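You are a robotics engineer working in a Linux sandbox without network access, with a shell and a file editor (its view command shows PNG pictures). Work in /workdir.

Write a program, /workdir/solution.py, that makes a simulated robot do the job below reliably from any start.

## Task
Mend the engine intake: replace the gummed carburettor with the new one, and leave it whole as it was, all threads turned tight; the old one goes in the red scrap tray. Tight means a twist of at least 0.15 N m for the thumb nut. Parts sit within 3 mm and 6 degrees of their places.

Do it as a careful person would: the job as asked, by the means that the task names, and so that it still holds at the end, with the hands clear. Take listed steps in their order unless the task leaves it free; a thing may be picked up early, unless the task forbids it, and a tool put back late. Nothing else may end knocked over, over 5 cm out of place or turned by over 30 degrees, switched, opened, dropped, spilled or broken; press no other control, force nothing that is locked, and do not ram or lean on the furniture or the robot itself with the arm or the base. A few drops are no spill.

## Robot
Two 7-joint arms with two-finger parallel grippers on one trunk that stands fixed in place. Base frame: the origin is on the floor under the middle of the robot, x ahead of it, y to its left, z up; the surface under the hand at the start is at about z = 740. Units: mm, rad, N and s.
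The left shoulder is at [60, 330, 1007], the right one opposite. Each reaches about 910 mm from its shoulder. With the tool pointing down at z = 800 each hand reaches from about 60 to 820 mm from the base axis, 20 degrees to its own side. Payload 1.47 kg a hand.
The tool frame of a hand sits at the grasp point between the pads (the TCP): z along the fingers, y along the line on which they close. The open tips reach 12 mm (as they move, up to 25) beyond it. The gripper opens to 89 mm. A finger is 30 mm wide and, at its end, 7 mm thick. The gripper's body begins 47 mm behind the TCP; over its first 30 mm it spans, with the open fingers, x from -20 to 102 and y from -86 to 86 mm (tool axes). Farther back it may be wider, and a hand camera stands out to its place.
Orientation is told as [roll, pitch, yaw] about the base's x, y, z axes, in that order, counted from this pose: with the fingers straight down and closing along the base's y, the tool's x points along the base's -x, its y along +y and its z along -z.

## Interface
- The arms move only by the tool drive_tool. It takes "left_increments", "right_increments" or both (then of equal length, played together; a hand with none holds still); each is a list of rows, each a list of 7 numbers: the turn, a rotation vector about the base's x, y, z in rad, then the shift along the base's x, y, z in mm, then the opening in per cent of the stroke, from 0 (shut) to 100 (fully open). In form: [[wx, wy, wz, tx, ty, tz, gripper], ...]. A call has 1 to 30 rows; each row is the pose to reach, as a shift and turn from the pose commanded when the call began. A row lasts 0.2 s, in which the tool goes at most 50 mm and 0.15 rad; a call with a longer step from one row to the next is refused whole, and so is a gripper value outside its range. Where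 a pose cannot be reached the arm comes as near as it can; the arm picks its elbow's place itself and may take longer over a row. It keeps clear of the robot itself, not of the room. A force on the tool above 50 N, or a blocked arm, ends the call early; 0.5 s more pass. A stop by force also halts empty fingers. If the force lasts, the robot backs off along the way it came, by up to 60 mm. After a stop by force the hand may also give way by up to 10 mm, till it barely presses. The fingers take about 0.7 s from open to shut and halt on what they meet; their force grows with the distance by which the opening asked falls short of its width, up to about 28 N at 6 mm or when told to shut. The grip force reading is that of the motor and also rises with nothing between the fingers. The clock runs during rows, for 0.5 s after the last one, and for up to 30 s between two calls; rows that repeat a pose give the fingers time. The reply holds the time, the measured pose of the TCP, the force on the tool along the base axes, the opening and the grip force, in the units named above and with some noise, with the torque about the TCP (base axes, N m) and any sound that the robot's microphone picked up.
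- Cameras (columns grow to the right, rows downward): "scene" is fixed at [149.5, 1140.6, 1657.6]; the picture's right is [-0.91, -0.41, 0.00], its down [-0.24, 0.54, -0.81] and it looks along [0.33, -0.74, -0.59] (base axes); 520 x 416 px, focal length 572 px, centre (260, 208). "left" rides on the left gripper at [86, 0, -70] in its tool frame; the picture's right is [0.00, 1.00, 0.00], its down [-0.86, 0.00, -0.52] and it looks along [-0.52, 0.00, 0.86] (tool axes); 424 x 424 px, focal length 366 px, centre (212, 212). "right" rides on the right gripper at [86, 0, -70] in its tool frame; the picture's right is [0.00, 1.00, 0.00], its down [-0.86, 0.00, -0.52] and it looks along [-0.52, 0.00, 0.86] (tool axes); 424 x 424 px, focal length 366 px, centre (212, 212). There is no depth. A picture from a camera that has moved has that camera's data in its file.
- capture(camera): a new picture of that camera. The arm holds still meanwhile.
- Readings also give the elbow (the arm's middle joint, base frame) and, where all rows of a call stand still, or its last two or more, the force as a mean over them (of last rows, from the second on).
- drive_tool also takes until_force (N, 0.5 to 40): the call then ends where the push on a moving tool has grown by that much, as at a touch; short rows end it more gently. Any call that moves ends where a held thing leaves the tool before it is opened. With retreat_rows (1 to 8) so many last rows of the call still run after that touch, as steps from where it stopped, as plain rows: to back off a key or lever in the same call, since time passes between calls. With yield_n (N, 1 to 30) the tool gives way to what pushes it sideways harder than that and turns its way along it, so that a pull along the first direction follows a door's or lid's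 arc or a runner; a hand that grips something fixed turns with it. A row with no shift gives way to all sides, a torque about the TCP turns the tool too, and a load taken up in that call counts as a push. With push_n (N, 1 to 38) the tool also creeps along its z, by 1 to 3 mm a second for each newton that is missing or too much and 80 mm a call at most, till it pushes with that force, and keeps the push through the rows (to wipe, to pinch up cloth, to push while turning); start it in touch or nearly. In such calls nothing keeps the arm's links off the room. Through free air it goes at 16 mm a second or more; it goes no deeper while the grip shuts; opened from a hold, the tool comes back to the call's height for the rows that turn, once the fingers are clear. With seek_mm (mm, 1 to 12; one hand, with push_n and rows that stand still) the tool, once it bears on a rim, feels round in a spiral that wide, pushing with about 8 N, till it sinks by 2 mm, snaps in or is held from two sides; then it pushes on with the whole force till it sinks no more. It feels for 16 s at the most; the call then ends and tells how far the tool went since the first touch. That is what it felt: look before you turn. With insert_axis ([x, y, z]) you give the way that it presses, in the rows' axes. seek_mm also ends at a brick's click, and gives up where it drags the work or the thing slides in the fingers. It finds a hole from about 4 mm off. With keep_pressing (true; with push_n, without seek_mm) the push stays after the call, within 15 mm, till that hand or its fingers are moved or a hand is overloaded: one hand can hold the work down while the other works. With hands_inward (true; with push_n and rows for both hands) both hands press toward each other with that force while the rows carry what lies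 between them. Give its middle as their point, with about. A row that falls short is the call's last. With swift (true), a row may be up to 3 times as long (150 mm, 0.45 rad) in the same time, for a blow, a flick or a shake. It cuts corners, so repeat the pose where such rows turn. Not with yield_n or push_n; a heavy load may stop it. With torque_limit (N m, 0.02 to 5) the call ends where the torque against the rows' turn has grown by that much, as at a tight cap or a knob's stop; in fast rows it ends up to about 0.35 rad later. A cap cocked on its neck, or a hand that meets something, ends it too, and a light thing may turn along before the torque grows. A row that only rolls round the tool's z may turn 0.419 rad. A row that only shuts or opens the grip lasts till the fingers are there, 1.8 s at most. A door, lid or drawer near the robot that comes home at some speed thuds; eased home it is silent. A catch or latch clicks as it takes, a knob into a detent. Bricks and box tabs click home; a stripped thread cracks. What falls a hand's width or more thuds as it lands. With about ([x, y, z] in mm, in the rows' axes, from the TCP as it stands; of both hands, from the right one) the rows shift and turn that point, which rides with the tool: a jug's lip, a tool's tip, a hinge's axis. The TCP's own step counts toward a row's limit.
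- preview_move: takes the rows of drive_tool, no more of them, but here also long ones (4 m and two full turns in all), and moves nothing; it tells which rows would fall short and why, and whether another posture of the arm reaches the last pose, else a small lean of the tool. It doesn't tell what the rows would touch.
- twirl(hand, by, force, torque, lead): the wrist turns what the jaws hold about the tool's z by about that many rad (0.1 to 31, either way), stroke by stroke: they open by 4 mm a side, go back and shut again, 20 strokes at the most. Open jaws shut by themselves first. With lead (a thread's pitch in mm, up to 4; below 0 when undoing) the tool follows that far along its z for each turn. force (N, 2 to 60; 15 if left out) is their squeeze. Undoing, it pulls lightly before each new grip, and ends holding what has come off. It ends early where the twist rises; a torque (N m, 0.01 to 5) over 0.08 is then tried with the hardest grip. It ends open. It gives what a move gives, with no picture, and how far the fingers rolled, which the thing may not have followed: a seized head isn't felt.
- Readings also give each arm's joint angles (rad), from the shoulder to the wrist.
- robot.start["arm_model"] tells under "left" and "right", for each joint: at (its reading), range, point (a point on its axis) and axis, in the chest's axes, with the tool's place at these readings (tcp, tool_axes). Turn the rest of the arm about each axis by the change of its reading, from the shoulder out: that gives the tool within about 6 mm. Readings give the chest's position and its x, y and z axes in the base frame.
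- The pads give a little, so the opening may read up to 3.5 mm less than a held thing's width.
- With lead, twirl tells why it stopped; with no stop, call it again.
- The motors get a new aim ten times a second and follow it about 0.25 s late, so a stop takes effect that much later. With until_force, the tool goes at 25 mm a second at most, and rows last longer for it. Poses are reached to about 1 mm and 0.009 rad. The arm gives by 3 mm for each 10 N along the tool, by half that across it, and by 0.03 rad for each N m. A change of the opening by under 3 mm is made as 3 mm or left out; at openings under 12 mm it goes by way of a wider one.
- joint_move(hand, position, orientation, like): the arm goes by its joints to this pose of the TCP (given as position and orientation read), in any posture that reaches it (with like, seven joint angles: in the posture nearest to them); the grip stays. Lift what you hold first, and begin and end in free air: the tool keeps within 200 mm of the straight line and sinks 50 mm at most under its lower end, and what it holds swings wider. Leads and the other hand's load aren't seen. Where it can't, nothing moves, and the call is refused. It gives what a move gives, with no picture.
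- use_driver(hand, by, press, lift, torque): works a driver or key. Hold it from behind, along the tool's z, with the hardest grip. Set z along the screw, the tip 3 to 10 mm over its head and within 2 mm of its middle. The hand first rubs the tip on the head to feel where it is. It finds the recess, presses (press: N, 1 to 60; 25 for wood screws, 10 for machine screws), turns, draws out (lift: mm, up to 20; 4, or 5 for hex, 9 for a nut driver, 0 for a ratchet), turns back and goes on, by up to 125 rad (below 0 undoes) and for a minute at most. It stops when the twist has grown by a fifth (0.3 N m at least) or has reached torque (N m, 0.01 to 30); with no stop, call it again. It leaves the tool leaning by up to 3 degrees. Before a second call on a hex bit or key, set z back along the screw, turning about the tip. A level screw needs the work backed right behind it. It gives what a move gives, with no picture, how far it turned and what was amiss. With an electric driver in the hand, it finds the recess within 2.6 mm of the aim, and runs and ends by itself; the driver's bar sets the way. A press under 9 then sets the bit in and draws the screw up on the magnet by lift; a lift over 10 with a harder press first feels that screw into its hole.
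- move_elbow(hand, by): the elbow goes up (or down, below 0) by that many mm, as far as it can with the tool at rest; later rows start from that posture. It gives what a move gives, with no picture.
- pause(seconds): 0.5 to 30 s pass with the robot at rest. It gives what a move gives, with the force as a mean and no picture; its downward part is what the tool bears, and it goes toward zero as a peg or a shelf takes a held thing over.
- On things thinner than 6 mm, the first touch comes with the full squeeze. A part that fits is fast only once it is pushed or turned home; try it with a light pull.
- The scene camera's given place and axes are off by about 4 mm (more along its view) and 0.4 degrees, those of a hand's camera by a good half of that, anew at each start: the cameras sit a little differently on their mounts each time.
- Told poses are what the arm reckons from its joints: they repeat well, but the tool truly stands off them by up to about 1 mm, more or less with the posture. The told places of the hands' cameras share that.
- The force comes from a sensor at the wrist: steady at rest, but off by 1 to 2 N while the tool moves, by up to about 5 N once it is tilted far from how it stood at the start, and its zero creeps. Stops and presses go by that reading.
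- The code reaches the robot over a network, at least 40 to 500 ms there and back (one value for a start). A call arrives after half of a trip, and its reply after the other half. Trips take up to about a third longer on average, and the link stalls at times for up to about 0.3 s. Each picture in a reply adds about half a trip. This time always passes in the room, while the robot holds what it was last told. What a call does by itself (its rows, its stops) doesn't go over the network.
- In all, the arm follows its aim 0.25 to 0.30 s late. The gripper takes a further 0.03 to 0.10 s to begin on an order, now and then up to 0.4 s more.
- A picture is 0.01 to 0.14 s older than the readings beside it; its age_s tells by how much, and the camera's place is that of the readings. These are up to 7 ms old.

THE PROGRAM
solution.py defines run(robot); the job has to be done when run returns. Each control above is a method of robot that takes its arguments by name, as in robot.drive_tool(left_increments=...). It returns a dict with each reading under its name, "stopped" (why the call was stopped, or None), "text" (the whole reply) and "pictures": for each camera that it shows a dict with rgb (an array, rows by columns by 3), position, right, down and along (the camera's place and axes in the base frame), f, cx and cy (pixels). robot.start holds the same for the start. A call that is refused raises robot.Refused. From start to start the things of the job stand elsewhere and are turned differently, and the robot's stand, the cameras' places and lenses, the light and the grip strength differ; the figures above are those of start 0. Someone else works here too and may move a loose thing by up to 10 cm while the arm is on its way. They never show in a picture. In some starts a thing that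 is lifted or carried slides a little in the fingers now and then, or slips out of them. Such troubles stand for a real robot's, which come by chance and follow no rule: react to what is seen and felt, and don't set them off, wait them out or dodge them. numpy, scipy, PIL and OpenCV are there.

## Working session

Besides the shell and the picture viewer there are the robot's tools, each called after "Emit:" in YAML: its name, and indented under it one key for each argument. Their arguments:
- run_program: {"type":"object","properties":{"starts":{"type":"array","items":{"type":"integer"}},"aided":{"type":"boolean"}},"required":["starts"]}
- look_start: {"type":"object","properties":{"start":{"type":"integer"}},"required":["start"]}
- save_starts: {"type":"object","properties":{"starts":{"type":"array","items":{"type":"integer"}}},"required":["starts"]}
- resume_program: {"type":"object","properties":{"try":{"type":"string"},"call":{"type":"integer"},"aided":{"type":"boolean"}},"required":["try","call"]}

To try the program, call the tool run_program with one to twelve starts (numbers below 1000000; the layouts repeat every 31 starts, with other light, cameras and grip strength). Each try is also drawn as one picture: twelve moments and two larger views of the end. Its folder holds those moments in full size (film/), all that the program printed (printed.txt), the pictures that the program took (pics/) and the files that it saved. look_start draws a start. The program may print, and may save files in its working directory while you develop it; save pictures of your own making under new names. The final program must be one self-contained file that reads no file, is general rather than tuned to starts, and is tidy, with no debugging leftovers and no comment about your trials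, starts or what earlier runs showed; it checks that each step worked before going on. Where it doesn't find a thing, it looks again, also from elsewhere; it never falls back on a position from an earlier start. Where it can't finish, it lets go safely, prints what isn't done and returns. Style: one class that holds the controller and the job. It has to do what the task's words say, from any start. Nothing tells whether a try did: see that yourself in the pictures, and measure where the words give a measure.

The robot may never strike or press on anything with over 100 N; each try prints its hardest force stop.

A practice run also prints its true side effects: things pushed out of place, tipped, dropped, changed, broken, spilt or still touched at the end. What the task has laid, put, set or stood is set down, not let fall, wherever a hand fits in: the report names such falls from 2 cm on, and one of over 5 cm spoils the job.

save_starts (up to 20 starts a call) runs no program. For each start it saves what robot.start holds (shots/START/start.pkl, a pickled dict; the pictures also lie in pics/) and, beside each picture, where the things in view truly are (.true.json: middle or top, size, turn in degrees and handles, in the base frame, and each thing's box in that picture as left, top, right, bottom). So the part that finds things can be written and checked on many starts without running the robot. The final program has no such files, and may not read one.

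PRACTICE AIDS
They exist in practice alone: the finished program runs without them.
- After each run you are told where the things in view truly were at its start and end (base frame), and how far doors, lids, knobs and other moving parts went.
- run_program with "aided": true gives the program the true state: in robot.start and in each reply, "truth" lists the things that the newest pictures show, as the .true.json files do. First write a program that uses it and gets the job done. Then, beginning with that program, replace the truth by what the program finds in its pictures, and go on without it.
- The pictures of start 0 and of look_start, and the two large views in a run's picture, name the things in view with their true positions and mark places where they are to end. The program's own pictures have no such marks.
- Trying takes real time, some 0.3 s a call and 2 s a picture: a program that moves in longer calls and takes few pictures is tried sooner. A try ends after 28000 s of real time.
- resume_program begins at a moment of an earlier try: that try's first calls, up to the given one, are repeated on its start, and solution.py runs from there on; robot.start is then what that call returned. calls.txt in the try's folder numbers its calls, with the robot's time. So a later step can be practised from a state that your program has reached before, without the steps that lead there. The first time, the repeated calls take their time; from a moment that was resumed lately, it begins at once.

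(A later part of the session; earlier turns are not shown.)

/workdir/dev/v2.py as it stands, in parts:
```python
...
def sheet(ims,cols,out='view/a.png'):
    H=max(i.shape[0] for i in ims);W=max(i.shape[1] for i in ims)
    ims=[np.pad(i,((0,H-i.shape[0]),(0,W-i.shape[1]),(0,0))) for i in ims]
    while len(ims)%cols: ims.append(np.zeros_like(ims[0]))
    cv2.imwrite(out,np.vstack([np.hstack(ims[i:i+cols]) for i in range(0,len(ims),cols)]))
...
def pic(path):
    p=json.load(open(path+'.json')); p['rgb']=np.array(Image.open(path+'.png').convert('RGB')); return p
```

```bash
cd /workdir && sed -n 420,840p dev/parts/e_job.py
```

```text
            part.lost = True
            self.survey()
            raise RuntimeError(f"no hand can take the {part.name} where it has to go")
        total, places = min(options, key=lambda option: option[0].min())
        place, arm, grip = np.unravel_index(total.argmin(), total.shape)
        return self.arms[arm], part.grips[grip], places[place]

    # -------------------------------------------------------------------------------- handling

    def take(self, part, goals=()):
        """Pick a part up, following it if it has been moved. Returns the arm and where to go."""
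        for _ in range(6):
            self.locate(part)
            arm, grip, goal = self.plan(part, goals)
            planned, tool = part.pose, part.pose @ grip["pose"]
            hover = max(heights_of(part.form, planned)[1] + 25 - underside(tool, grip["width"]), 45)
            arm.held = grip["width"]
            try:
                self.go_to(arm, raised(tool, hover), opening_for(arm.held))
                if self.sight(part, self.look(arm), planned, 25) and agree(part.pose, planned, 12, 0.2):
                    self.grasp(arm, part, part.pose @ grip["pose"])
                    return arm, goal
            except RuntimeError:
                self.distrust(part, grip)
                raise
        raise RuntimeError(f"the {part.name} is never where it was seen")

    def distrust(self, part, grip):
        """Make a grip that failed, and those like it, less attractive."""
        part.grips["effort"] += [agree(each, grip["pose"], 15, 0.3) for each in part.grips["pose"]]

    def grasp(self, arm, part, tool):
        tool = raised(tool, max(self.table - 1.5 - underside(tool, arm.held), 0))
        self.reach(arm, raised(tool, arm.aim[2, 3] - tool[2, 3]))
        self.reach(arm, tool, until_force=5)
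        self.set_fingers(arm, part.squeeze)
        self.rest(arm)
        if not -7 < arm.width - arm.held < 3:
            raise RuntimeError(f"the fingers missed the {part.name}")
        arm.load, arm.grip = part, inv(part.pose) @ arm.tool
        self.lift(arm)

    def lift(self, arm):
        """Draw the held part straight up, off the studs if it is on them."""
        part = arm.load
        place = arm.tool @ inv(arm.grip)
        goal = within_reach(arm, raised(arm.aim, 25))
        if self.on_engine(place):
            goal = raised(arm.aim, self.engine[2, 3] + STUD_TOP + 15 - heights_of(part.form, place)[0])
        if self.move(arm, goal, until_force=12):
            part.mounted = self.on_engine(place)
            raise RuntimeError(f"the {part.name} is stuck")
        part.mounted = False

    def let_go(self, arm):
        """Open the fingers and draw them up and away from what they held."""
        if arm.load:
            arm.load.pose, arm.load = arm.tool @ inv(arm.grip), None
        self.set_fingers(arm, opening_for(arm.held))
        rise = min((self.passage(arm, arm.aim) - arm.aim)[2, 3], 70)
        self.move(arm, within_reach(arm, raised(arm.aim, rise)))

    def set_down(self, arm, place):
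        part = arm.load
        self.carry(arm, raised(place @ arm.grip, 20))
        if self.feel_down(arm, place @ arm.grip, 3) > 22:
            self.doubt_table(place[:2, 3])
            raise RuntimeError(f"something is in the way of the {part.name}")
        self.let_go(arm)
        if not self.sight(part, self.look(arm), part.pose, 25) and not self.look_for(part, part.pose):
            raise RuntimeError(f"the {part.name} isn't where it was put")

    def put_aside(self, arm):
        """Set the held part down on a free spot, upright if that can be done."""
        part, grips = arm.load, grip_table([(arm.grip, arm.held, 0)])
        obstacles = self.obstacles(but=part)
        for stops in self.free_spots(part):
            costs = [self.costs(stop, grips, obstacles)[self.arms.index(arm), 0] + REGRIP * tilt_of(stop)
                     + 0.2 * abs(roll_of(arm, stop @ arm.grip) - arm.roll) for stop in stops]
            if min(costs) < np.inf:
                return self.set_down(arm, stops[np.argmin(costs)])
        raise RuntimeError(f"there is no room for the {part.name}")

    def fetch(self, part, goals):
        """Get a part into a hand that can take it to one of its goals. Returns arm and goal."""
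        for _ in range(7):
            arm, goal = self.take(part, goals)
            if any(goal is each for each in goals):
                return arm, goal
            self.set_down(arm, goal)
        raise RuntimeError(f"the {part.name} can't be brought where it has to go")

    def hold_over(self, arm, place, gap):
        """Bring the held part to so many mm over a place, as it is seen to lie in the hand."""
        self.carry(arm, raised(place @ arm.grip, gap + 12))
        self.check_grip(arm)
        self.reach(arm, raised(place @ arm.grip, gap), until_force=5)
        self.settle(arm, place @ arm.grip)

    def mount(self, part):
        """Slide a part down the studs onto its seat."""
        self.locate(part)
        if part.mounted:
            return
        arm, seat = self.fetch(part, [part.seat])
        self.hold_over(arm, seat, self.engine[2, 3] + STUD_TOP + 4 - heights_of(part.form, seat)[0])
        stopped = self.move(arm, raised(arm.aim, -12), step=1.2, until_force=4)
        for _ in range(4):
            if stopped:
                self.drive(arm, [np.zeros(6)] * 2, push_n=8, seek_mm=5)
            left = self.feel_down(arm, raised(arm.aim, (seat @ arm.grip - arm.aim)[2, 3]), 4)
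            stopped = left > 6
            if not stopped:
                break
        else:
            raise RuntimeError(f"the {part.name} doesn't go onto the studs")
        if left < -4.5 and part.form is CLEANER:
            for point in np.linspace(part.pose[:2, 3], seat[:2, 3], 8):
                self.doubt_table(point)
            arm.load = self.split_cleaner()
            raise RuntimeError("the filter base has dropped out of the air cleaner")
        self.let_go(arm)
        if not (self.sight(part, self.look(arm), seat, 5) and part.mounted):
            raise RuntimeError(f"the {part.name} doesn't show on its seat")

    def split_cleaner(self):
        """Note that what was taken for the whole air cleaner is only its cover, and return that."""
        if self.cleaner is not self.cover:
            self.cover.pose, self.cover.lost = self.cleaner.pose, self.cleaner.lost
            self.cleaner.pose, self.cleaner.lost = None, True
            self.cleaner = self.cover
        return self.cover

    def recover(self):
        """After a mishap: put down what is held, get the hands clear and find what was lost."""
        for arm in self.arms:
            if arm.load and not arm.load.mounted:
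                self.put_aside(arm)
            elif not arm.parked:
                self.let_go(arm)
        for part in self.parts:
            if part.lost and part.pose is not None:
                self.locate(part)
                if part.form is CLEANER and self.spot(self.base, [next(self.wide_views(part.pose))], []):
                    self.split_cleaner()

    # ----------------------------------------------------------------------------- the threads

    def reach_nut(self, nut, way):
        """Bring the open fingers round a nut on its stud, wound back for a stroke (way 1 undoes)."""
        arm = self.main
        tool = rolled_to(arm, nut.pose @ NUT_GRIP, -way * arm.side * ROLL)
        arm.held = nut.grips["width"][0]
        self.go_to(arm, raised(tool, 35), opening_for(arm.held))
        self.reach(arm, tool, until_force=5)

    def regrip(self, arm, nut, way):
        """Grip a nut on its stud afresh, wound back for a stroke. Returns the idle force and twist."""
        arm.load = None
        self.set_fingers(arm, 33)
        self.move(arm, upright(*nut.pose[:3, 3], yaw_of(arm.aim @ DOWN)) @ NUT_GRIP)
        self.turn(arm, -way * ROLL - arm.side * (arm.roll + wrap(roll_of(arm, arm.aim) - arm.roll)))
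        idle = arm.force, arm.twist
        self.set_fingers(arm, 0)
        if abs(arm.width - arm.held) > 3:
            raise RuntimeError(f"the fingers missed the {nut.name}")
        arm.load, arm.grip = nut, inv(nut.pose) @ arm.tool
        return idle

    def stroke(self, arm, nut, angle, **options):
        """Turn the gripped nut and follow its thread. Returns whether the twist stopped it."""
        before = arm.roll
        stopped = self.turn(arm, angle, angle * PITCH / (2 * np.pi), **options)
        turned = arm.side * (arm.roll - before) if stopped else angle
        nut.pose = raised(nut.pose, turned * PITCH / (2 * np.pi))
        return stopped

    def threaded(self, arm, idle_force):
        """Try the gripped nut with a light pull. One that is free stays lifted."""
        self.drive(arm, [(0, 0, 0, 0, 0, 3.5)] * 3)
        if arm.force > idle_force - 2.5:
            return False
        self.move(arm, raised(arm.aim, -3.5))
        return True

    def remove_nut(self, nut):
        arm = self.main
        if nut.mounted:
            nut.pose = upright(*nut.seat[:2, 3], nut.pose[2, 3])
            self.reach_nut(nut, 1)
            for _ in range(12):
                idle_force, _ = self.regrip(arm, nut, 1)
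                self.stroke(arm, nut, 2 * ROLL)
                if not self.threaded(arm, idle_force):
                    break
            else:
                raise RuntimeError(f"the {nut.name} doesn't come off")
            self.lift(arm)
            self.put_aside(arm)
        elif not nut.lost and self.on_engine(nut.pose):
            self.set_down(*self.take(nut))

    def start_nut(self, nut):
        """Set a nut on its stud and turn it till it has caught the thread."""
        on_tip = raised(nut.seat, THREAD)
        arm, _ = self.fetch(nut, [on_tip])
        wound = pointing_down(arm, on_tip[:3, 3], arm.side * ROLL)
        goal = on_tip @ upright(yaw=yaw_of(wound @ DOWN) - yaw_of(on_tip @ arm.grip @ DOWN))
        self.hold_over(arm, goal, 7)
        for _ in range(3):
            self.rest(arm)
            idle_force = arm.force
            if abs(self.feel_down(arm, goal @ arm.grip, 2)) > 4:
                raise RuntimeError(f"the {nut.name} missed its stud")
            nut.pose = goal
            self.move(arm, raised(arm.aim, -1.5))
            for _ in range(2):
                self.stroke(arm, nut, -ROLL, axis=goal[:3, 3], step=0.145)
            if self.threaded(arm, idle_force):
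                nut.mounted = True
                return
            self.move(arm, raised(arm.aim, 6))
            for _ in range(2):
                self.turn(arm, ROLL, axis=goal[:3, 3], step=0.145)
        raise RuntimeError(f"the {nut.name} doesn't catch its thread")

    def screw_on(self, nut):
        arm = self.main
        if nut.mounted:
            nut.pose = upright(*nut.seat[:2, 3], nut.pose[2, 3])
            self.reach_nut(nut, -1)
        else:
            self.start_nut(nut)
        for _ in range(12):
            self.regrip(arm, nut, -1)
            if self.stroke(arm, nut, -2 * ROLL, torque_limit=0.1):
                break
        for _ in range(5):
            _, idle_twist = self.regrip(arm, nut, -1)
            self.stroke(arm, nut, -2.9, step=0.1, torque_limit=TIGHT)
            self.stroke(arm, nut, -0.09, step=0.03)
            if arm.twist - idle_twist > 0.85 * TIGHT:
                break
        else:
            raise RuntimeError(f"the {nut.name} doesn't get tight")
        self.let_go(arm)
        if nut.pose[2, 3] > nut.seat[2, 3] + 3:
            self.remove_nut(nut)
            raise RuntimeError(f"the {nut.name} jammed before it was home")

    # ------------------------------------------------------------------------------- the steps

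    def find_engine(self):
        for view in chain(self.first_views, self.wide_views()):
            rests = [upright(z=self.table - TABLE_TOP)]
            rough, score = best_of(find_resting(view, INTAKE, rests, (600, 0), 650))
            if score > LIKELY and self.measure_engine(rough):
                return
        raise LookupError("the engine is nowhere to be seen")

    def measure_engine(self, rough):
        """Measure the intake from three sides; this also tells how the hand's camera really sits."""
        arm = self.main = min(self.arms, key=lambda each: norm(rough[:3, 3] - each.shoulder))
        self.go_to(arm, pointing_down(arm, rough[:3, 3] + (0, 0, PASSAGE), -np.pi / 2), STROKE)
        rests = [upright(z=rough[2, 3])]
        rough, score = best_of(find_resting(self.look(arm), INTAKE, rests, rough[:2, 3], 80, play=5))
        if score < SURE:
            return False
        views = []
        for roll in (-np.pi / 2, 0, np.pi / 2):
            self.go_to(arm, pointing_down(arm, rough[:3, 3] + (0, 0, 90), roll), STROKE)
            views.append(self.look(arm))
        rough[2, 3] = self.touch_nut(arm, rough) - NUT_TOP

        def model(values):
            engine, correction = rough @ upright(*values[:2], 0, values[2]), pose(values[3:6], values[6:])
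            return [inv(view.pose @ correction) @ engine for view in views]

        values, score = fit(INTAKE, views, model, (5, 5, 0.05, 2, 2, 2, 0.004, 0.004, 0.004), 6)
        if score < SURE:
            return False
        arm.mount = arm.mount @ pose(values[3:6], values[6:])
        self.note_engine(rough @ upright(*values[:2], 0, values[2]))
        return True

    def touch_nut(self, arm, engine):
        """The height of a nut's top, felt with the tips of the shut fingers."""
        tool = pointing_down(arm, apply(engine, (STUDS[0], 0, NUT_TOP + tips_at(0))), np.pi / 2)
        self.set_fingers(arm, 0)
        self.reach(arm, raised(tool, 25))
        if not self.move(arm, raised(tool, -20), step=1.2, until_force=3):
            raise RuntimeError("the fingers didn't feel the intake")
        height = arm.tool[2, 3] - tips_at(0)
        self.move(arm, raised(arm.aim, 30))
        return height

    def note_engine(self, engine):
        self.engine, self.table = engine, engine[2, 3] + TABLE_TOP
        for nut, x in zip(self.nuts, STUDS):
            nut.seat = engine @ upright(x, 0, NUT_TOP)
        for part in (self.cleaner, self.cover, self.base, *self.filters):
            part.seat = engine
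        self.old.seat = raised(engine, CARBURETTOR_TOP)
        for part in (*self.nuts, self.cleaner):
            part.pose, part.lost, part.mounted = part.seat, False, True

    def find_loose_things(self):
        for part in (self.new, self.tray):
            if part.lost and not self.spot(part, self.first_views, []):
                self.locate(part)

    def remove_nuts(self):
        for nut in self.nuts:
            self.remove_nut(nut)

    def remove_cleaner(self):
        """Take the air cleaner off and note which way round the carburettor sits under it."""
        old = self.old
        for part in (self.cleaner, self.base):
            if part.mounted:
                self.set_down(*self.take(part))
        for view in self.looks_at(old.seat[:3, 3], 130):
            if self.base.lost and self.sight(self.base, view, self.engine, 5):
                self.split_cleaner()
                raise RuntimeError("the filter base has stayed on the engine")
            if self.sight(old, view, old.seat, 5):
                old.pose = old.seat = self.new.seat = alike(old.seat, old.pose, np.pi)
                old.mounted = True
                return
        raise RuntimeError("the gummed carburettor doesn't show on the engine")

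    def scrap_old(self):
        old = self.old
        for _ in range(4):
            self.review(self.tray)
            if not old.mounted:
                self.review(old)
                if self.in_tray(old.pose @ pose(old.form.box.mean(0))):
                    return
            places = [self.tray.pose @ upright(x, 0, 19, yaw) @ upright(y=9)
                      for x in (0, -20, 20) for yaw in np.arange(8) * np.pi / 4]
            self.set_down(*self.fetch(old, places))
        raise RuntimeError("the gummed carburettor doesn't get into the tray")

    def fit_new(self):
        self.mount(self.new)

    def fit_cleaner(self):
        if self.cleaner is self.cover:
            self.mount(self.base)
            for piece in self.filters[STACKS.index(self.base.form):]:
                if not piece.lost or self.search(piece):
                    self.mount(piece)
                else:
                    print(f"The {piece.name} is missing, unless it is stuck in the cover.")
        self.mount(self.cleaner)

    def inspect(self):
        self.scrap_old()
        for view in self.looks_at(self.engine[:3, 3], 130):
            found, score = refine(view, INTAKE, self.engine, (0.1, 0.1, 0.1, 5, 5, 5), 4)
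            if score > SURE and agree(found, self.engine, 3, 0.1):
                return
        raise LookupError("the intake doesn't look whole")

    def withdraw(self):
        """Put down what is still held, if need be right where it is, and take the hands away."""
        for arm in self.arms:
            with suppress(RuntimeError):
                if arm.load and not arm.load.mounted:
                    self.put_aside(arm)
            with suppress(RuntimeError):
                if arm.load and not arm.load.mounted:
                    height = heights_of(arm.load.form, arm.tool @ inv(arm.grip))[0] - self.table
                    self.feel_down(arm, raised(arm.aim, -height), 3)
            with suppress(RuntimeError):
                if not arm.parked:
                    self.let_go(arm)
                    self.park(arm)

    def attempt(self, step, *arguments):
        """Do a step, recovering from mishaps. Returns whether it was done."""
        for mishaps in range(10):
            if self.bumps > 2:
                break
            try:
                if mishaps:
                    self.recover()
                step(*arguments)
                return True
            except RuntimeError as mishap:
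                print(f"Trouble: {mishap}.")
            except LookupError as loss:
                print(f"Giving up: {loss}.")
                break
        return False

    def run(self):
        steps = [("finding the engine", self.find_engine),
                 ("finding the new carburettor and the tray", self.find_loose_things),
                 ("taking the thumb nuts off", self.remove_nuts),
                 ("taking the air cleaner off", self.remove_cleaner),
                 ("scrapping the gummed carburettor", self.scrap_old),
                 ("fitting the new carburettor", self.fit_new),
                 ("fitting the air cleaner", self.fit_cleaner),
                 *((f"tightening the {nut.name}", self.screw_on, nut) for nut in self.nuts),
                 ("the last look", self.inspect)]
        while steps and self.attempt(*steps[0][1:]):
            steps.pop(0)
        self.withdraw()
        print(f"Not done: {', '.join(step[0] for step in steps)}." if steps else "The intake is mended.")


def run(robot):
    IntakeRepair(robot).run()
```

```bash
cd /workdir && cat dev/hook.py dev/mock.py dev/t21.py dev/t8.py dev/build.py dev/brief.sh dev/v2.py
```

```text
# ---------------- dev hook
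import time as _time, traceback as _tb, pickle as _pk
_log=open('log.txt','w'); _state={'t':0,'n':0,'depth':0,'cap':0}
def _p(*a):
    print('%6.1f #%d'%(_state['t'],_state['n']),' '*_state['depth']+' '.join(str(x) for x in a),file=_log,flush=True)
def _f(T,tool=False):
    if T is None: return 'None'
    if tool: T=T@DOWN
    return '(%.1f %.1f %.1f y%.1f t%.1f)'%(*T[:3,3],np.degrees(yaw_of(T)),np.degrees(tilt_of(T)))
def _a(x):
    if isinstance(x,np.ndarray) and x.shape==(4,4): return _f(x)
    if isinstance(x,np.void): return 'grip%s w%.0f e%.1f'%(_f(x['pose'],True),x['width'],x['effort'])
    if isinstance(x,SimpleNamespace): return getattr(x,'name','view')
    if isinstance(x,(list,tuple)): return '['+','.join(_a(y) for y in x[:3])+']' if len(x)<4 else '[%d]'%len(x)
    if isinstance(x,float): return '%.2f'%x
    return getattr(x,'__name__',str(x))
class _Proxy:
    def __init__(s,r): s._r=r; s.start=r.start; s.Refused=r.Refused
    def __getattr__(s,name):
        def f(**kw):
            _state['n']+=1
            d=getattr(s._r,name)(**kw)
            if name=='capture':
                _state['cap']+=1; _p('capture',kw['camera'],_state['cap'])
                for t in d.get('truth',[]):
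                    key=(t['name'],str(t.get('centre',t.get('top'))),t['yaw'],t.get('tilt'))
                    if key not in _seen: _seen.add(key); _p('   TRUE',*key)
                return d
            _state['t']=d['time_s']
            h=kw.get('hand') or ('left' if 'left_increments' in kw else 'right' if 'right_increments' in kw else _state.get('h','left')); _state['h']=h
            opt={k:v for k,v in kw.items() if not k.endswith('increments') and k not in('hand','position','orientation','like','seconds')}
            extra=[l for l in d['text'].split('\n') if l and not l.startswith(('left_','right_','time_s','chest','left joints','right joints','stops so far'))]
            _p('.',name[:5],h[0],len(kw.get(h+'_increments',[])),opt or '',d[h+'_position'],d[h+'_orientation'],'F',d[h+'_force'],'T',d[h+'_wrist_torque'][2],'w',d[h+'_grip_width'],'q',d[h+'_joint angles'][2],d[h+'_joint angles'][6],extra or '')
            return d
        return f
_seen=set()
def _trace(name,fn):
    def f(self,*a,**k):
        if name!='candidates': _p('>',name,*[_a(x) for x in a])
        _state['depth']+=1; t0=_time.process_time()
        try: r=fn(self,*a,**k)
        except (RuntimeError,LookupError) as e: _p('!!',name,e); raise
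        finally: _state['depth']-=1
        if name=='sight': _p('<',name,r,_f(a[0].pose),'mounted' if a[0].mounted else '')
        elif name=='candidates': _p('~ cand',a[0].name,*['%s%.2f/%d'%(_f(c[0]),c[1],[f is c[2] for f in a[0].forms].index(True)) for c in r[:4]],'%.1fs'%(_time.process_time()-t0))
        elif name=='check_grip': _p('<',name,'grip',_f(a[0].grip,True),'part',_f(a[0].tool@inv(a[0].grip)))
        elif name=='plan': _p('<',name,_a(r),'%.1fs'%(_time.process_time()-t0))
        elif r is not None: _p('<',name,_a(r))
        return r
    return f
for _n,_fn in list(vars(IntakeRepair).items()):
    if callable(_fn) and _n not in('__init__','note','call','drive','move','turn','set_fingers','rest','passage','look','obstacles','on_engine','free_spots','swing','park','attempt','run','map_table','stroke','floor_at','follow','costs','cleared','looks_at','wide_views','in_tray','reach','go_to','locate','check_way','behind_engine'):
        setattr(IntakeRepair,_n,_trace(_n,_fn))
def _wrapv(name):
    fn=globals()[name]
    def f(*a,**k):
        t0=_time.process_time(); r=fn(*a,**k); b=best_of(r) if isinstance(r,list) else r
        if name=='find_held' or a[1] is INTAKE: _p(' ~',name,_f(b[0]),'%.2f'%b[1],'%.1fs'%(_time.process_time()-t0))
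        return r
    globals()[name]=f
for _n in ('find_held','find_resting'): _wrapv(_n)
_FORMS={k:v for k,v in list(globals().items()) if isinstance(v,SimpleNamespace)}
_FORMS.update({'STACKS%d'%i:f for i,f in enumerate(STACKS)})
class _P(_pk.Pickler):
    def persistent_id(s,o):
        return next((k for k,v in _FORMS.items() if v is o),None) if isinstance(o,SimpleNamespace) else None
class _U(_pk.Unpickler):
    def persistent_load(s,k): return _FORMS[k]
def _dump(job):
    with open('state_%d.pkl'%_state['n'],'wb') as f: _P(f).dump({k:v for k,v in vars(job).items() if k not in('robot','first_views')})
def _load(robot,path):
    j=IntakeRepair.__new__(IntakeRepair); vars(j).update(_U(open(path,'rb')).load()); j.robot=_Proxy(robot); j.first_views=[]
    _state['n']=int(path.split('_')[-1][:-4]); return j
def _dumping(name):
    fn=getattr(IntakeRepair,name)
    def f(self,*a): _dump(self); return fn(self,*a)
    setattr(IntakeRepair,name,f)
for _n in ('attempt','recover'): _dumping(_n)
def run(robot):
    job=IntakeRepair(_Proxy(robot))
    try: job.run()
    except Exception: _tb.print_exc(file=_log); print(_tb.format_exc()[-600:])
    print('t=%.0f'%_state['t'],'engine',_f(job.engine))
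import signal as _sig
def _alarm(*a): raise SystemError('dev watchdog: too much CPU')
try: _sig.signal(_sig.SIGPROF,_alarm); _sig.setitimer(_sig.ITIMER_PROF,1200)
except Exception as _e: _p('no timer',_e)
import sys; sys.path.insert(0,'/workdir/dev')
import pickle,glob,time,vlib
exec(''.join(open(f).read() for f in sorted(glob.glob('/workdir/dev/parts/*.py'))))
np.set_printoptions(precision=2,suppress=True)
def job_at(s):
    S=pickle.load(open(f'/workdir/shots/{s}/start.pkl','rb')); j=IntakeRepair(SimpleNamespace(start=S)); t=vlib.start_truth(s)
    j.note_engine(vlib.tpose(t['air cleaner cover'],910)); j.main=min(j.arms,key=lambda a:norm(j.engine[:3,3]-a.shoulder))
    j.new.pose=vlib.tpose(t['new carburettor'])@pose((0,9,25)); j.tray.pose=vlib.tpose(t['red scrap tray'],775); j.new.lost=j.tray.lost=False
    j.new.seat=j.old.seat; j.map_table(make_view(S['pictures']['scene']))
    return j
def tray_places(j): return [j.tray.pose @ upright(x, 0, 19, yaw) @ upright(y=9) for x in (0, -20, 20) for yaw in np.arange(8) * np.pi / 4]
def rest_no(form,T): return int(np.argmax([r[2,:3]@T[2,:3] for r in form.rests]))
def play(j,p,goals):
    o=''
    for k in range(7):
        try: a,g,goal=j.plan(p,goals)
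        except RuntimeError: p.lost=False; return o+' FAIL'
        T0,T1=p.pose@g['pose'],goal@g['pose']; sg=lambda T:np.degrees(tilt_of(T@DOWN))*np.sign(T[2,0]+1e-3)
        o+=' [%s w%.0f e%.1f %.0f>%.0f r%d'%(a.name[0],g['width'],g['effort'],sg(T0),sg(T1),rest_no(p.form,goal))
        p.pose=goal; p.mounted=False
        if not goals or any(goal is x for x in goals): return o+(' %d,%d]'%tuple(goal[:2,3]) if not goals else ']')
        o+=' %d,%d]'%tuple(goal[:2,3])
    return o+' LOOP'
import pickle as _pk
_FORMS={k:v for k,v in list(globals().items()) if isinstance(v,SimpleNamespace)}
_FORMS.update({'STACKS%d'%i:f for i,f in enumerate(STACKS)})
class _U(_pk.Unpickler):
    def persistent_load(s,k): return _FORMS[k]
def state(path):
    j=IntakeRepair.__new__(IntakeRepair); vars(j).update(_U(open('/workdir/runs/'+path,'rb')).load()); j.first_views=[]; return j
def fT(T,tool=False):
    if tool: T=T@DOWN
    return '(%.0f %.0f %.0f y%.0f t%.0f)'%(*T[:3,3],np.degrees(yaw_of(T)),np.degrees(tilt_of(T)))
from mock import *
from v2 import pic,sheet
# nut search on the pictures of 025_start20 after the slip
j=state('025_start20/state_437.pkl'); nut=j.nuts[0]; true=np.array([337,32])
print(j.nuts[1].pose[:2,3])
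for f in sorted(glob.glob('/workdir/runs/025_start20/pics/*.png')):
    n=int(f.split('/')[-1][:3])
    if n<496 or n>800: continue
    v=make_view(pic(f[:-4])); eye,along=v.pose[:3,3],v.pose[:3,2]
    at=pixels(v,apply(inv(v.pose),np.r_[true,749]))
    if not in_picture(v,at) or (eye[2]<1090 and n>500): continue
    d=(j.table-eye[2])/along[2]; t0=time.time()
    c=j.candidates(nut,v,pose(eye+along*d),min(0.8*d,750))
    print(f[-13:-4],at,'dist %.0f'%norm(eye-np.r_[true,749]),[('*' if norm(T[:2,3]-true)<15 else '')+fT(T)+'%.2f'%s for T,s,_ in c[:4]],'%.1fs'%(time.time()-t0),flush=True)
from mock import *
for s in range(int(sys.argv[1]),31,2):
    j=job_at(s); t0=time.time(); o='%2d %s'%(s,j.main.name[0]); j.surveyed=True
    for p in (j.new,j.tray): j.bare|=(norm(CELLS-p.pose[:2,3],axis=2)<100)&(CELLS[...,0]>230)
    for n in j.nuts: o+=play(j,n,[])
    o+=play(j,j.cleaner,[])
    j.old.pose=j.old.seat; j.old.mounted=True; j.old.lost=False
    o+=' OLD'+play(j,j.old,tray_places(j))+' NEW'+play(j,j.new,[j.new.seat])+' CL'+play(j,j.cleaner,[j.engine])
    for n in j.nuts: o+=play(j,n,[raised(n.seat,6)])
    print(o.replace(' e0.0 0>0 r0','').replace(' w25','').replace(' w60',''),'%.1fs'%(time.time()-t0),flush=True)
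import sys,glob
src=''.join(open(f).read() for f in sorted(glob.glob('/workdir/dev/parts/*.py')))
for extra in sys.argv[1:]: src+=open(extra).read()
open('/workdir/solution.py','w').write(src)
compile(src,'solution.py','exec'); print(len(src.split('\n')),'lines')
#!/bin/bash
grep -v '^ *[0-9.]* #[0-9]* *\. ' /workdir/runs/$1/log.txt | grep -v 'regrip\|threaded\|> sight\|> lift\|> let_go\|> carry\|> feel_down\|capture\|> plan\|> take\|< take\|fetch\|< look_for\|< spot\|> settle\|> review\|> spot\|> check_grip\|> grasp' | sed 's/thumb nut/nut/;s/carburettor/carb/' | cut -c1-${2:-170}
import sys,time; sys.path.insert(0,'/workdir/dev')
import vlib; from vlib import load,truth,tpose,start_truth,glob,pickle
t0=time.time()
exec(''.join(open('/workdir/dev/parts/'+f).read() for f in ['a_geometry.py','b_shapes.py','c_vision.py']))
LOAD=time.time()-t0
def draw(p,v,form,T,sc=2,txt='',crop=None):
    im=cv2.resize(p['rgb'][:,:,::-1],None,fx=sc,fy=sc,interpolation=cv2.INTER_CUBIC)
    if T is not None:
        seen=inv(v.pose)@T
        pts,tg,ac,w=nearest_edges(v,form,seen,1)
        for a,ww in zip(pixels(v,apply(seen,pts)),w): cv2.circle(im,tuple(((a+0.5)*sc).astype(int)),1,(0,255,255) if ww>0.4 else (255,0,255),-1)
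        vis=shown(form,inv(seen)[:3,3])[len(form.edges):]; at=pixels(v,apply(seen,form.spots[:,:3]))
        m=read_layers(v,v.colours,form.spots[:,3].astype(int),at,0.5)
        for a,k in zip(at[vis],m[vis]): cv2.circle(im,tuple(((a+0.5)*sc).astype(int)),2,(255,128,0) if k else (0,0,255),-1)
        if crop:
            c=((pixels(v,apply(seen,form.box.mean(0)))+0.5)*sc).astype(int); im=np.pad(im,((crop,crop),(crop,crop),(0,0)))
            c=np.clip(c,0,np.array(im.shape[1::-1])-2*crop)+crop; im=im[c[1]-crop//2:c[1]+crop//2,c[0]-crop//2:c[0]+crop//2].copy()
    cv2.putText(im,txt,(5,18),0,0.55,(255,255,255),2)
    return im
def sheet(ims,cols,out='view/a.png'):
    H=max(i.shape[0] for i in ims);W=max(i.shape[1] for i in ims)
    ims=[np.pad(i,((0,H-i.shape[0]),(0,W-i.shape[1]),(0,0))) for i in ims]
    while len(ims)%cols: ims.append(np.zeros_like(ims[0]))
    cv2.imwrite(out,np.vstack([np.hstack(ims[i:i+cols]) for i in range(0,len(ims),cols)]))
def rest_no(form,T): return int(np.argmax([r[2,:3]@T[2,:3] for r in form.rests]))
def find(v,form,floor,mid,rad,rests=None): return sorted(find_resting(v,form,[raised(r,floor) for r in (form.rests if rests is None else [form.rests[i] for i in rests])],mid,rad),key=lambda c:-c[1])
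def summary(form,cs):
    d={}
    for T,s in cs: d.setdefault(rest_no(form,T),s)
    return ' '.join('r%d:%.2f'%kv for kv in d.items())

import json
from PIL import Image
def pic(path):
    p=json.load(open(path+'.json')); p['rgb']=np.array(Image.open(path+'.png').convert('RGB')); return p
```

```bash
cd /workdir/dev && (timeout 550 python3 t8.py 0 > /tmp/t8_0.txt 2>&1 &) ; timeout 550 python3 t8.py 1 > /tmp/t8_1.txt 2>&1; sleep 20; cat /tmp/t8_0.txt /tmp/t8_1.txt | sort -n | cut -c1-230
```

```text
 0 l [l 430,80] [l 440,210] [l 540,-50] OLD [l w72] NEW [l w72] CL [l] [l] [l] 15.9s
 1 r [r 480,-270] [r 490,-140] [r 590,-40] OLD [r w72 420,-40] [l w72] NEW [r w72 e0.0 10>10 r0 420,-40] [r w72] CL [r] [r] [r] 30.5s
 2 r [r 460,50] [r 570,-330] [r 440,-290] OLD [r w72 420,160] [l w72 e0.0 10>10 r0] NEW [r w72] CL [r] [r] [r] 22.4s
 3 l [l 500,190] [l 560,80] [l 430,90] OLD [l w72] NEW [l w70 e6.0 45>45 r0 370,-120] [l w72] CL [l] [l] [l] 40.9s
 4 r [r 480,-170] [r 620,-310] [r 490,-40] OLD [r w72 470,130] [l w72] NEW [r w72 e0.0 20>20 r0 500,-290] [r w72] CL [r] [r] [r] 28.1s
 5 r [r 480,-170] [r 490,-40] [r 630,-340] OLD [r w72 490,90] [l w72] NEW [l w72 520,80] [r w72] CL [r] [r] [r] 27.2s
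 6 r [r 480,-170] [r 590,-300] [r 460,-290] OLD [r w72] NEW [r w72] CL [r] [r] [r] 14.4s
 7 r [r 480,-170] [r 490,-40] [r 670,-330] OLD [r w72] NEW [l w72 e0.0 20>20 r0 510,-290] [r w72] CL [r] [r] [r] 25.2s
 8 l [l 380,30] [l 520,270] [l 390,160] OLD [l w72] NEW [l w72] CL [l] [l] [l] 13.5s
 9 r [r 380,-70] [r 390,60] [r 440,-190] OLD [r w72 450,150] [l w72] NEW [l w72 450,150] [r w72] CL [r] [r] [r] 34.6s
10 r [r 430,-220] [r 440,-90] [r 490,-340] OLD [r w72] NEW [r w72 e0.0 10>10 r0 380,20] [r w72] CL [r] [r] [r] 20.3s
11 r [r 480,-270] [r 490,-140] [r 580,-20] OLD [r w72 420,-30] [l w72] NEW [r w72 e0.0 -20>-20 r0 380,-200] [r w72] CL [r] [r] [r] 25.7s
12 r [r 390,-40] [r 490,60] [r 570,-330] OLD [r w72 420,160] [l w72] NEW [r w72] CL [r] [r] [r] 20.5s
13 r [r 480,-170] [r 670,-330] [r 530,-290] OLD [r w72] NEW [r w72 e0.0 10>10 r0 510,-80] [r w72] CL [r] [r] [r] 22.9s
14 r [r 380,-170] [r 390,-40] [r 500,80] OLD [r w72 330,60] [l w72] NEW [r w72] CL [r] [r] [r] 28.3s
15 r [r 470,-190] [r 590,-240] [r 340,120] OLD [r w72 380,-60] [l w72] NEW [r w72] CL [r] [r] [r] 28.1s
16 r [r 490,-200] [r 610,-320] [r 430,-90] OLD [r w72 430,80] [l w72] NEW [r w72] CL [r] [r] [r] 20.3s
17 r [r 380,-70] [r 550,-220] [r 370,60] OLD [r w72 440,-140] [l w72] NEW [r w72] CL [r] [r] [r] 30.0s
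18 r [r 380,30] [r 570,-230] [r 440,-190] OLD [r w72 400,-60] [l w72] NEW [r w72] CL [r] [r] [r] 25.2s
19 l [l 380,30] [l 390,160] [l 490,-100] OLD [l w72] NEW [l w72] CL [l] [l] [l] 15.6s
20 l [l 380,30] [l 390,160] [l 480,-120] OLD [l w72] NEW [l w72] CL [l] [l] [l] 15.0s
21 l [l 430,80] [l 540,-50] [l 420,-40] OLD [l w72] NEW [l w72] CL [l] [l] [l] 17.0s
22 l [l 380,130] [l 390,260] [l 430,10] OLD [l w72] NEW [l w72] CL [l] [l] [l] 13.5s
23 r [r 520,-310] [r 390,-200] [r 330,-110] OLD [r w72] NEW [r w72] CL [r] [r] [r] 12.3s
24 r [r 430,-120] [r 440,10] [r 540,-250] OLD [r w72 470,130] [l w72] NEW [l w72 470,130] [r w72] CL [r] [r] [r] 27.8s
25 l [l 430,80] [l 440,210] [l 530,300] OLD [l w72] NEW [l w72 e0.0 10>10 r0 530,-70] [l w72] CL [l] [l] [l] 18.3s
26 l [l 490,-100] [l 560,280] [l 390,-30] OLD [l w72] NEW [l w72] CL [l] [l] [l] 14.8s
27 r [r 380,-70] [r 390,60] [r 540,-230] OLD [r w72 460,140] [l w72] NEW [r w72] CL [r] [r] [r] 21.3s
28 r [r 430,-120] [r 540,-250] [r 620,-340] OLD [r w72 390,0] [l w72] NEW [r w72] CL [r] [r] [r] 22.3s
29 r [r 480,-170] [r 490,-40] [r 590,-300] OLD [r w72 520,80] [l w72] NEW [l w72 e0.0 -30>-30 r0 470,80] [r w72] CL [r] [r] [r] 25.3s
30 r [r 430,-120] [r 440,10] [r 560,-260] OLD [r w72 470,130] [l w72] NEW [r w72] CL [r] [r] [r] 26.2s
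```

```bash
cd /workdir && dev/brief.sh 025_start20 200 | awk '$2!=""{n=substr($2,2)+0; if(n>=405 && n<=560) print}' | head -70; ls runs/025_start20/pics/*.png | wc -l; cat runs/025_start20/printed.txt
```

```text
 706.6 #405      ~ cand air cleaner (480.4 -119.8 783.5 y120.4 t0.0)0.89/0 (480.4 -119.8 783.5 y120.4 t0.0)0.89/0 (480.2 -119.6 783.3 y120.3 t0.0)0.80/0 (493.6 -116.0 782.9 y90.6 t0.0)0.32/0 0.2s
 706.6 #405     < sight True (480.4 -119.8 784.1 y120.4 t0.0) 
 716.2 #410   > hold_over left (571.1 80.9 910.1 y89.8 t0.0) 55.50
 721.4 #413      ~ find_held (572.1 80.8 977.0 y89.6 t0.2) 0.72 0.3s
 721.4 #413    < check_grip grip (-0.7 0.7 -21.9 y-0.0 t0.4) part (572.1 80.8 977.0 y89.6 t0.2)
 733.3 #421   < feel_down -0.80
 736.5 #425    ~ cand air cleaner (571.0 81.5 909.4 y89.9 t0.0)0.83/0 (583.9 84.0 910.0 y118.5 t0.0)0.25/0 (582.6 78.2 910.0 y63.0 t0.0)0.24/0 (559.2 84.6 909.2 y63.4 t0.0)0.22/0 0.2s
 736.5 #425   < sight True (571.0 81.5 910.1 y89.9 t0.0) mounted
 736.5 #425 > screw_on first nut
 736.5 #425  > start_nut first nut
 736.5 #425     < plan [left,grip(0.0 0.0 11.0 y150.0 t0.0) w25 e0.0,(571.0 53.9 934.1 y89.8 t0.0)] 0.2s
 743.4 #430      ~ cand first nut (380.2 121.1 758.9 y5.4 t0.0)0.71/0 (380.6 121.7 757.5 y-115.3 t40.1)0.50/0 (381.0 122.2 742.6 y90.0 t180.0)0.44/0 (376.8 113.5 753.9 y-114.1 t90.0)0.37/0 0.3s
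 743.4 #430     < sight True (380.2 121.1 758.1 y-90.0 t0.0) 
 750.7 #435   > hold_over left (571.0 53.9 934.1 y162.2 t0.0) 7
 758.6 #437     !! carry the first nut slipped out of the fingers
 758.6 #437    !! hold_over the first nut slipped out of the fingers
 758.6 #437   !! start_nut the first nut slipped out of the fingers
 758.6 #437  !! screw_on the first nut slipped out of the fingers
 758.6 #437 > recover
 761.1 #439  > search first nut
 761.1 #439   > look_for first nut (571.1 80.9 928.1 y89.8 t0.0) 60 2
 765.5 #444     ~ cand first nut (617.8 88.4 921.4 y-179.1 t90.0)0.52/0 (618.1 108.2 920.8 y-179.1 t90.0)0.47/0 (631.2 82.6 922.4 y-1.1 t90.0)0.43/0 (620.6 134.8 910.1 y-135.0 t180.0)0.39/0 0.8s
 765.5 #444    < sight True (618.8 89.9 926.6 y-179.6 t84.0) 
 765.5 #444  < search True
 765.5 #444 > screw_on first nut
 765.5 #444  > start_nut first nut
 765.5 #444     < plan [left,grip(-16.2 -0.0 2.4 y180.0 t80.0) w25 e0.5,(620.0 270.0 758.3 y-90.0 t40.1)] 8.2s
 781.5 #448      ~ cand first nut (614.4 85.1 922.4 y92.3 t90.0)0.26/0 (639.8 86.5 922.5 y91.9 t90.0)0.21/0 (616.2 85.8 922.3 y-85.3 t90.0)0.16/0 (609.2 85.3 922.3 y-85.7 t90.0)0.15/0 0.2s
 781.5 #448     < sight False (618.8 89.9 926.6 y-179.6 t84.0) 
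 781.5 #448     > search first nut
 781.5 #448      > look_for first nut (571.1 80.9 928.1 y89.8 t0.0) 60 2
 789.8 #453        ~ cand first nut (631.7 83.4 922.4 y-1.6 t90.0)0.40/0 (614.6 128.6 921.6 y-179.7 t90.0)0.39/0 (628.9 129.6 921.5 y7.0 t90.0)0.38/0 (621.3 128.0 928.3 y-153.8 t40.1)0.34/0 0.7s
 789.8 #453       < sight False (618.8 89.9 926.6 y-179.6 t84.0) 
 795.0 #457        ~ cand first nut (602.1 50.9 924.5 y-177.7 t90.0)0.40/0 (601.2 58.9 923.9 y-173.1 t90.0)0.36/0 (600.7 65.2 922.6 y-179.0 t90.0)0.35/0 (615.9 23.4 922.9 y-2.0 t90.0)0.28/0 0.4s
 795.0 #457       < sight True (602.0 47.4 931.9 y-178.6 t90.2) 
 795.0 #457     < search True
 795.0 #457     < plan [left,grip(-17.5 -0.0 -0.5 y180.0 t90.0) w25 e0.5,(620.0 270.0 758.3 y-90.0 t40.1)] 7.3s
 808.1 #461      ~ cand first nut (609.6 63.0 922.5 y-81.4 t90.0)0.30/0 (609.6 63.0 922.5 y-81.4 t90.0)0.30/0 (629.1 65.6 923.2 y-81.1 t90.0)0.22/0 (592.3 21.3 921.3 y38.6 t90.0)0.17/0 0.2s
 808.1 #461     < sight False (602.0 47.4 931.9 y-178.6 t90.2) 
 808.1 #461     > search first nut
 808.1 #461      > look_for first nut (571.1 80.9 928.1 y89.8 t0.0) 60 2
 816.2 #466        ~ cand first nut (617.6 88.1 921.8 y-176.8 t90.0)0.46/0 (631.7 83.3 922.2 y-2.2 t90.0)0.44/0 (615.1 128.3 921.8 y-179.7 t90.0)0.44/0 (629.9 128.9 921.4 y4.8 t90.0)0.43/0 0.8s
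 816.2 #466       < sight True (617.6 88.1 922.5 y-177.6 t90.0) 
 816.2 #466     < search True
 816.2 #466     < plan [left,grip(-17.5 -0.0 -0.5 y180.0 t90.0) w25 e0.5,(620.0 270.0 758.3 y-90.0 t40.1)] 6.4s
 830.4 #470      ~ cand first nut (618.1 82.5 922.5 y92.4 t90.0)0.28/0 (627.6 82.9 922.5 y92.4 t90.0)0.24/0 (637.9 83.9 922.5 y-85.4 t90.0)0.15/0 (641.8 65.3 928.3 y161.8 t40.1)0.15/0 0.2s
 830.4 #470     < sight False (617.6 88.1 922.5 y-177.6 t90.0) 
 830.4 #470     > search first nut
 830.4 #470      > look_for first nut (571.1 80.9 928.1 y89.8 t0.0) 60 2
 838.5 #475        ~ cand first nut (631.8 90.1 923.3 y1.4 t90.0)0.49/0 (615.0 128.8 921.7 y-179.0 t90.0)0.43/0 (628.9 130.2 921.7 y7.6 t90.0)0.42/0 (620.3 135.0 910.3 y90.0 t180.0)0.41/0 0.8s
 838.5 #475       < sight True (631.8 90.1 922.5 y1.4 t90.0) 
 838.5 #475     < search True
 838.5 #475     < plan [left,grip(-17.5 -0.0 -0.5 y180.0 t90.0) w25 e0.5,(620.0 270.0 758.3 y-90.0 t40.1)] 6.6s
 849.6 #479      ~ cand first nut (647.4 67.5 922.8 y67.7 t90.0)0.43/0 (653.4 78.8 922.1 y27.3 t90.0)0.40/0 (649.5 109.9 922.4 y-28.9 t90.0)0.37/0 (654.8 73.7 922.9 y-4.9 t90.0)0.37/0 0.4s
 849.6 #479     < sight False (631.8 90.1 922.5 y1.4 t90.0) 
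 849.6 #479     > search first nut
 849.6 #479      > look_for first nut (571.1 80.9 928.1 y89.8 t0.0) 60 2
 854.7 #484        ~ cand first nut (618.3 89.9 922.3 y176.7 t90.0)0.47/0 (629.2 130.4 921.6 y7.8 t90.0)0.41/0 (617.9 136.8 921.9 y119.3 t90.0)0.40/0 (614.4 129.1 921.6 y-179.1 t90.0)0.39/0 0.6s
 854.7 #484       < sight True (618.3 89.9 922.5 y176.7 t90.0) 
 854.7 #484     < search True
 854.7 #484     < plan [left,grip(-17.5 -0.0 -0.5 y180.0 t90.0) w25 e0.5,(620.0 270.0 758.3 y-90.0 t40.1)] 7.7s
 870.1 #488      ~ cand first nut (608.0 88.9 922.4 y91.4 t90.0)0.27/0 (618.8 90.2 922.4 y-84.9 t90.0)0.16/0 (637.4 86.8 922.7 y-97.7 t90.0)0.16/0 (640.9 64.5 927.9 y152.1 t40.1)0.16/0 0.2s
 870.1 #488     < sight False (618.3 89.9 922.5 y176.7 t90.0) 
 870.1 #488     > search first nut
 870.1 #488      > look_for first nut (571.1 80.9 928.1 y89.8 t0.0) 60 2
 878.4 #493        ~ cand first nut (614.8 128.9 921.5 y-179.7 t90.0)0.47/0 (631.5 89.8 923.0 y1.2 t90.0)0.45/0 (631.5 83.7 922.4 y-2.6 t90.0)0.41/0 (618.8 119.5 922.8 y164.7 t90.0)0.41/0 0.8s
 878.4 #493       < sight True (614.8 128.9 922.5 y-179.7 t90.0) 
 878.4 #493     < search True
 878.4 #493     < plan [left,grip(-17.5 -0.0 -0.5 y180.0 t90.0) w25 e0.5,(620.0 270.0 758.3 y-90.0 t40.1)] 6.6s
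 893.1 #497      ~ cand first nut (633.2 110.9 922.0 y86.8 t90.0)0.15/0 (627.9 110.6 921.6 y87.7 t90.0)0.14/0 (620.9 110.0 922.5 y88.2 t90.0)0.13/0 (637.1 112.3 922.3 y73.7 t90.0)0.11/0 0.2s
131
Trouble: the new carburettor slipped out of the fingers.
Trouble: the hand didn't get where it was sent.
Trouble: the first thumb nut slipped out of the fingers.
Trouble: the first thumb nut is never where it was seen.
Trouble: the first thumb nut is never where it was seen.
Trouble: no hand can take the first thumb nut where it has to go.
Trouble: no hand can take the first thumb nut where it has to go.
Trouble: no hand can take the first thumb nut where it has to go.
Trouble: no hand can take the first thumb nut where it has to go.
Trouble: no hand can take the first thumb nut where it has to go.
Trouble: no hand can take the first thumb nut where it has to go.
Trouble: no hand can take the first thumb nut where it has to go.
Not done: tightening the first thumb nut, tightening the second thumb nut, the last look.
t=1637 engine (571.1 80.9 910.1 y89.8 t0.0)
```

```bash
cd /workdir/dev && cat > t22.py <<'E'
from mock import *
from v2 import pic,sheet
fs=[f for f in sorted(glob.glob('/workdir/runs/025_start20/pics/*.png')) if 438<int(f.split('/')[-1][:3])<640]
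print([f.split('/')[-1] for f in fs])
ims=[]
for f in fs:
    p=pic(f[:-4]); 
    if p['position'][2]>1080 or len(ims)<2:
        im=p['rgb'][:,:,::-1].copy(); cv2.putText(im,f.split('/')[-1],(5,18),0,0.55,(255,255,255),2); ims.append(im)
print(len(ims))
sheet(ims[:12],4,'/workdir/view/a.png')
E
python3 t22.py
```

```text
['440_left.png', '450_left.png', '455_left.png', '464_left.png', '476_left.png', '481_left.png', '496_left.png', '500_left.png', '505_left.png', '509_left.png', '514_left.png', '519_left.png', '523_left.png', '528_left.png', '533_left.png', '538_left.png', '542_left.png', '547_left.png', '551_left.png', '558_left.png', '562_left.png', '566_left.png', '571_left.png', '576_left.png', '581_left.png', '585_left.png', '590_left.png', '594_left.png', '599_left.png', '604_left.png', '609_left.png', '613_left.png', '619_left.png', '623_left.png', '628_left.png', '633_left.png', '638_left.png']
19
```

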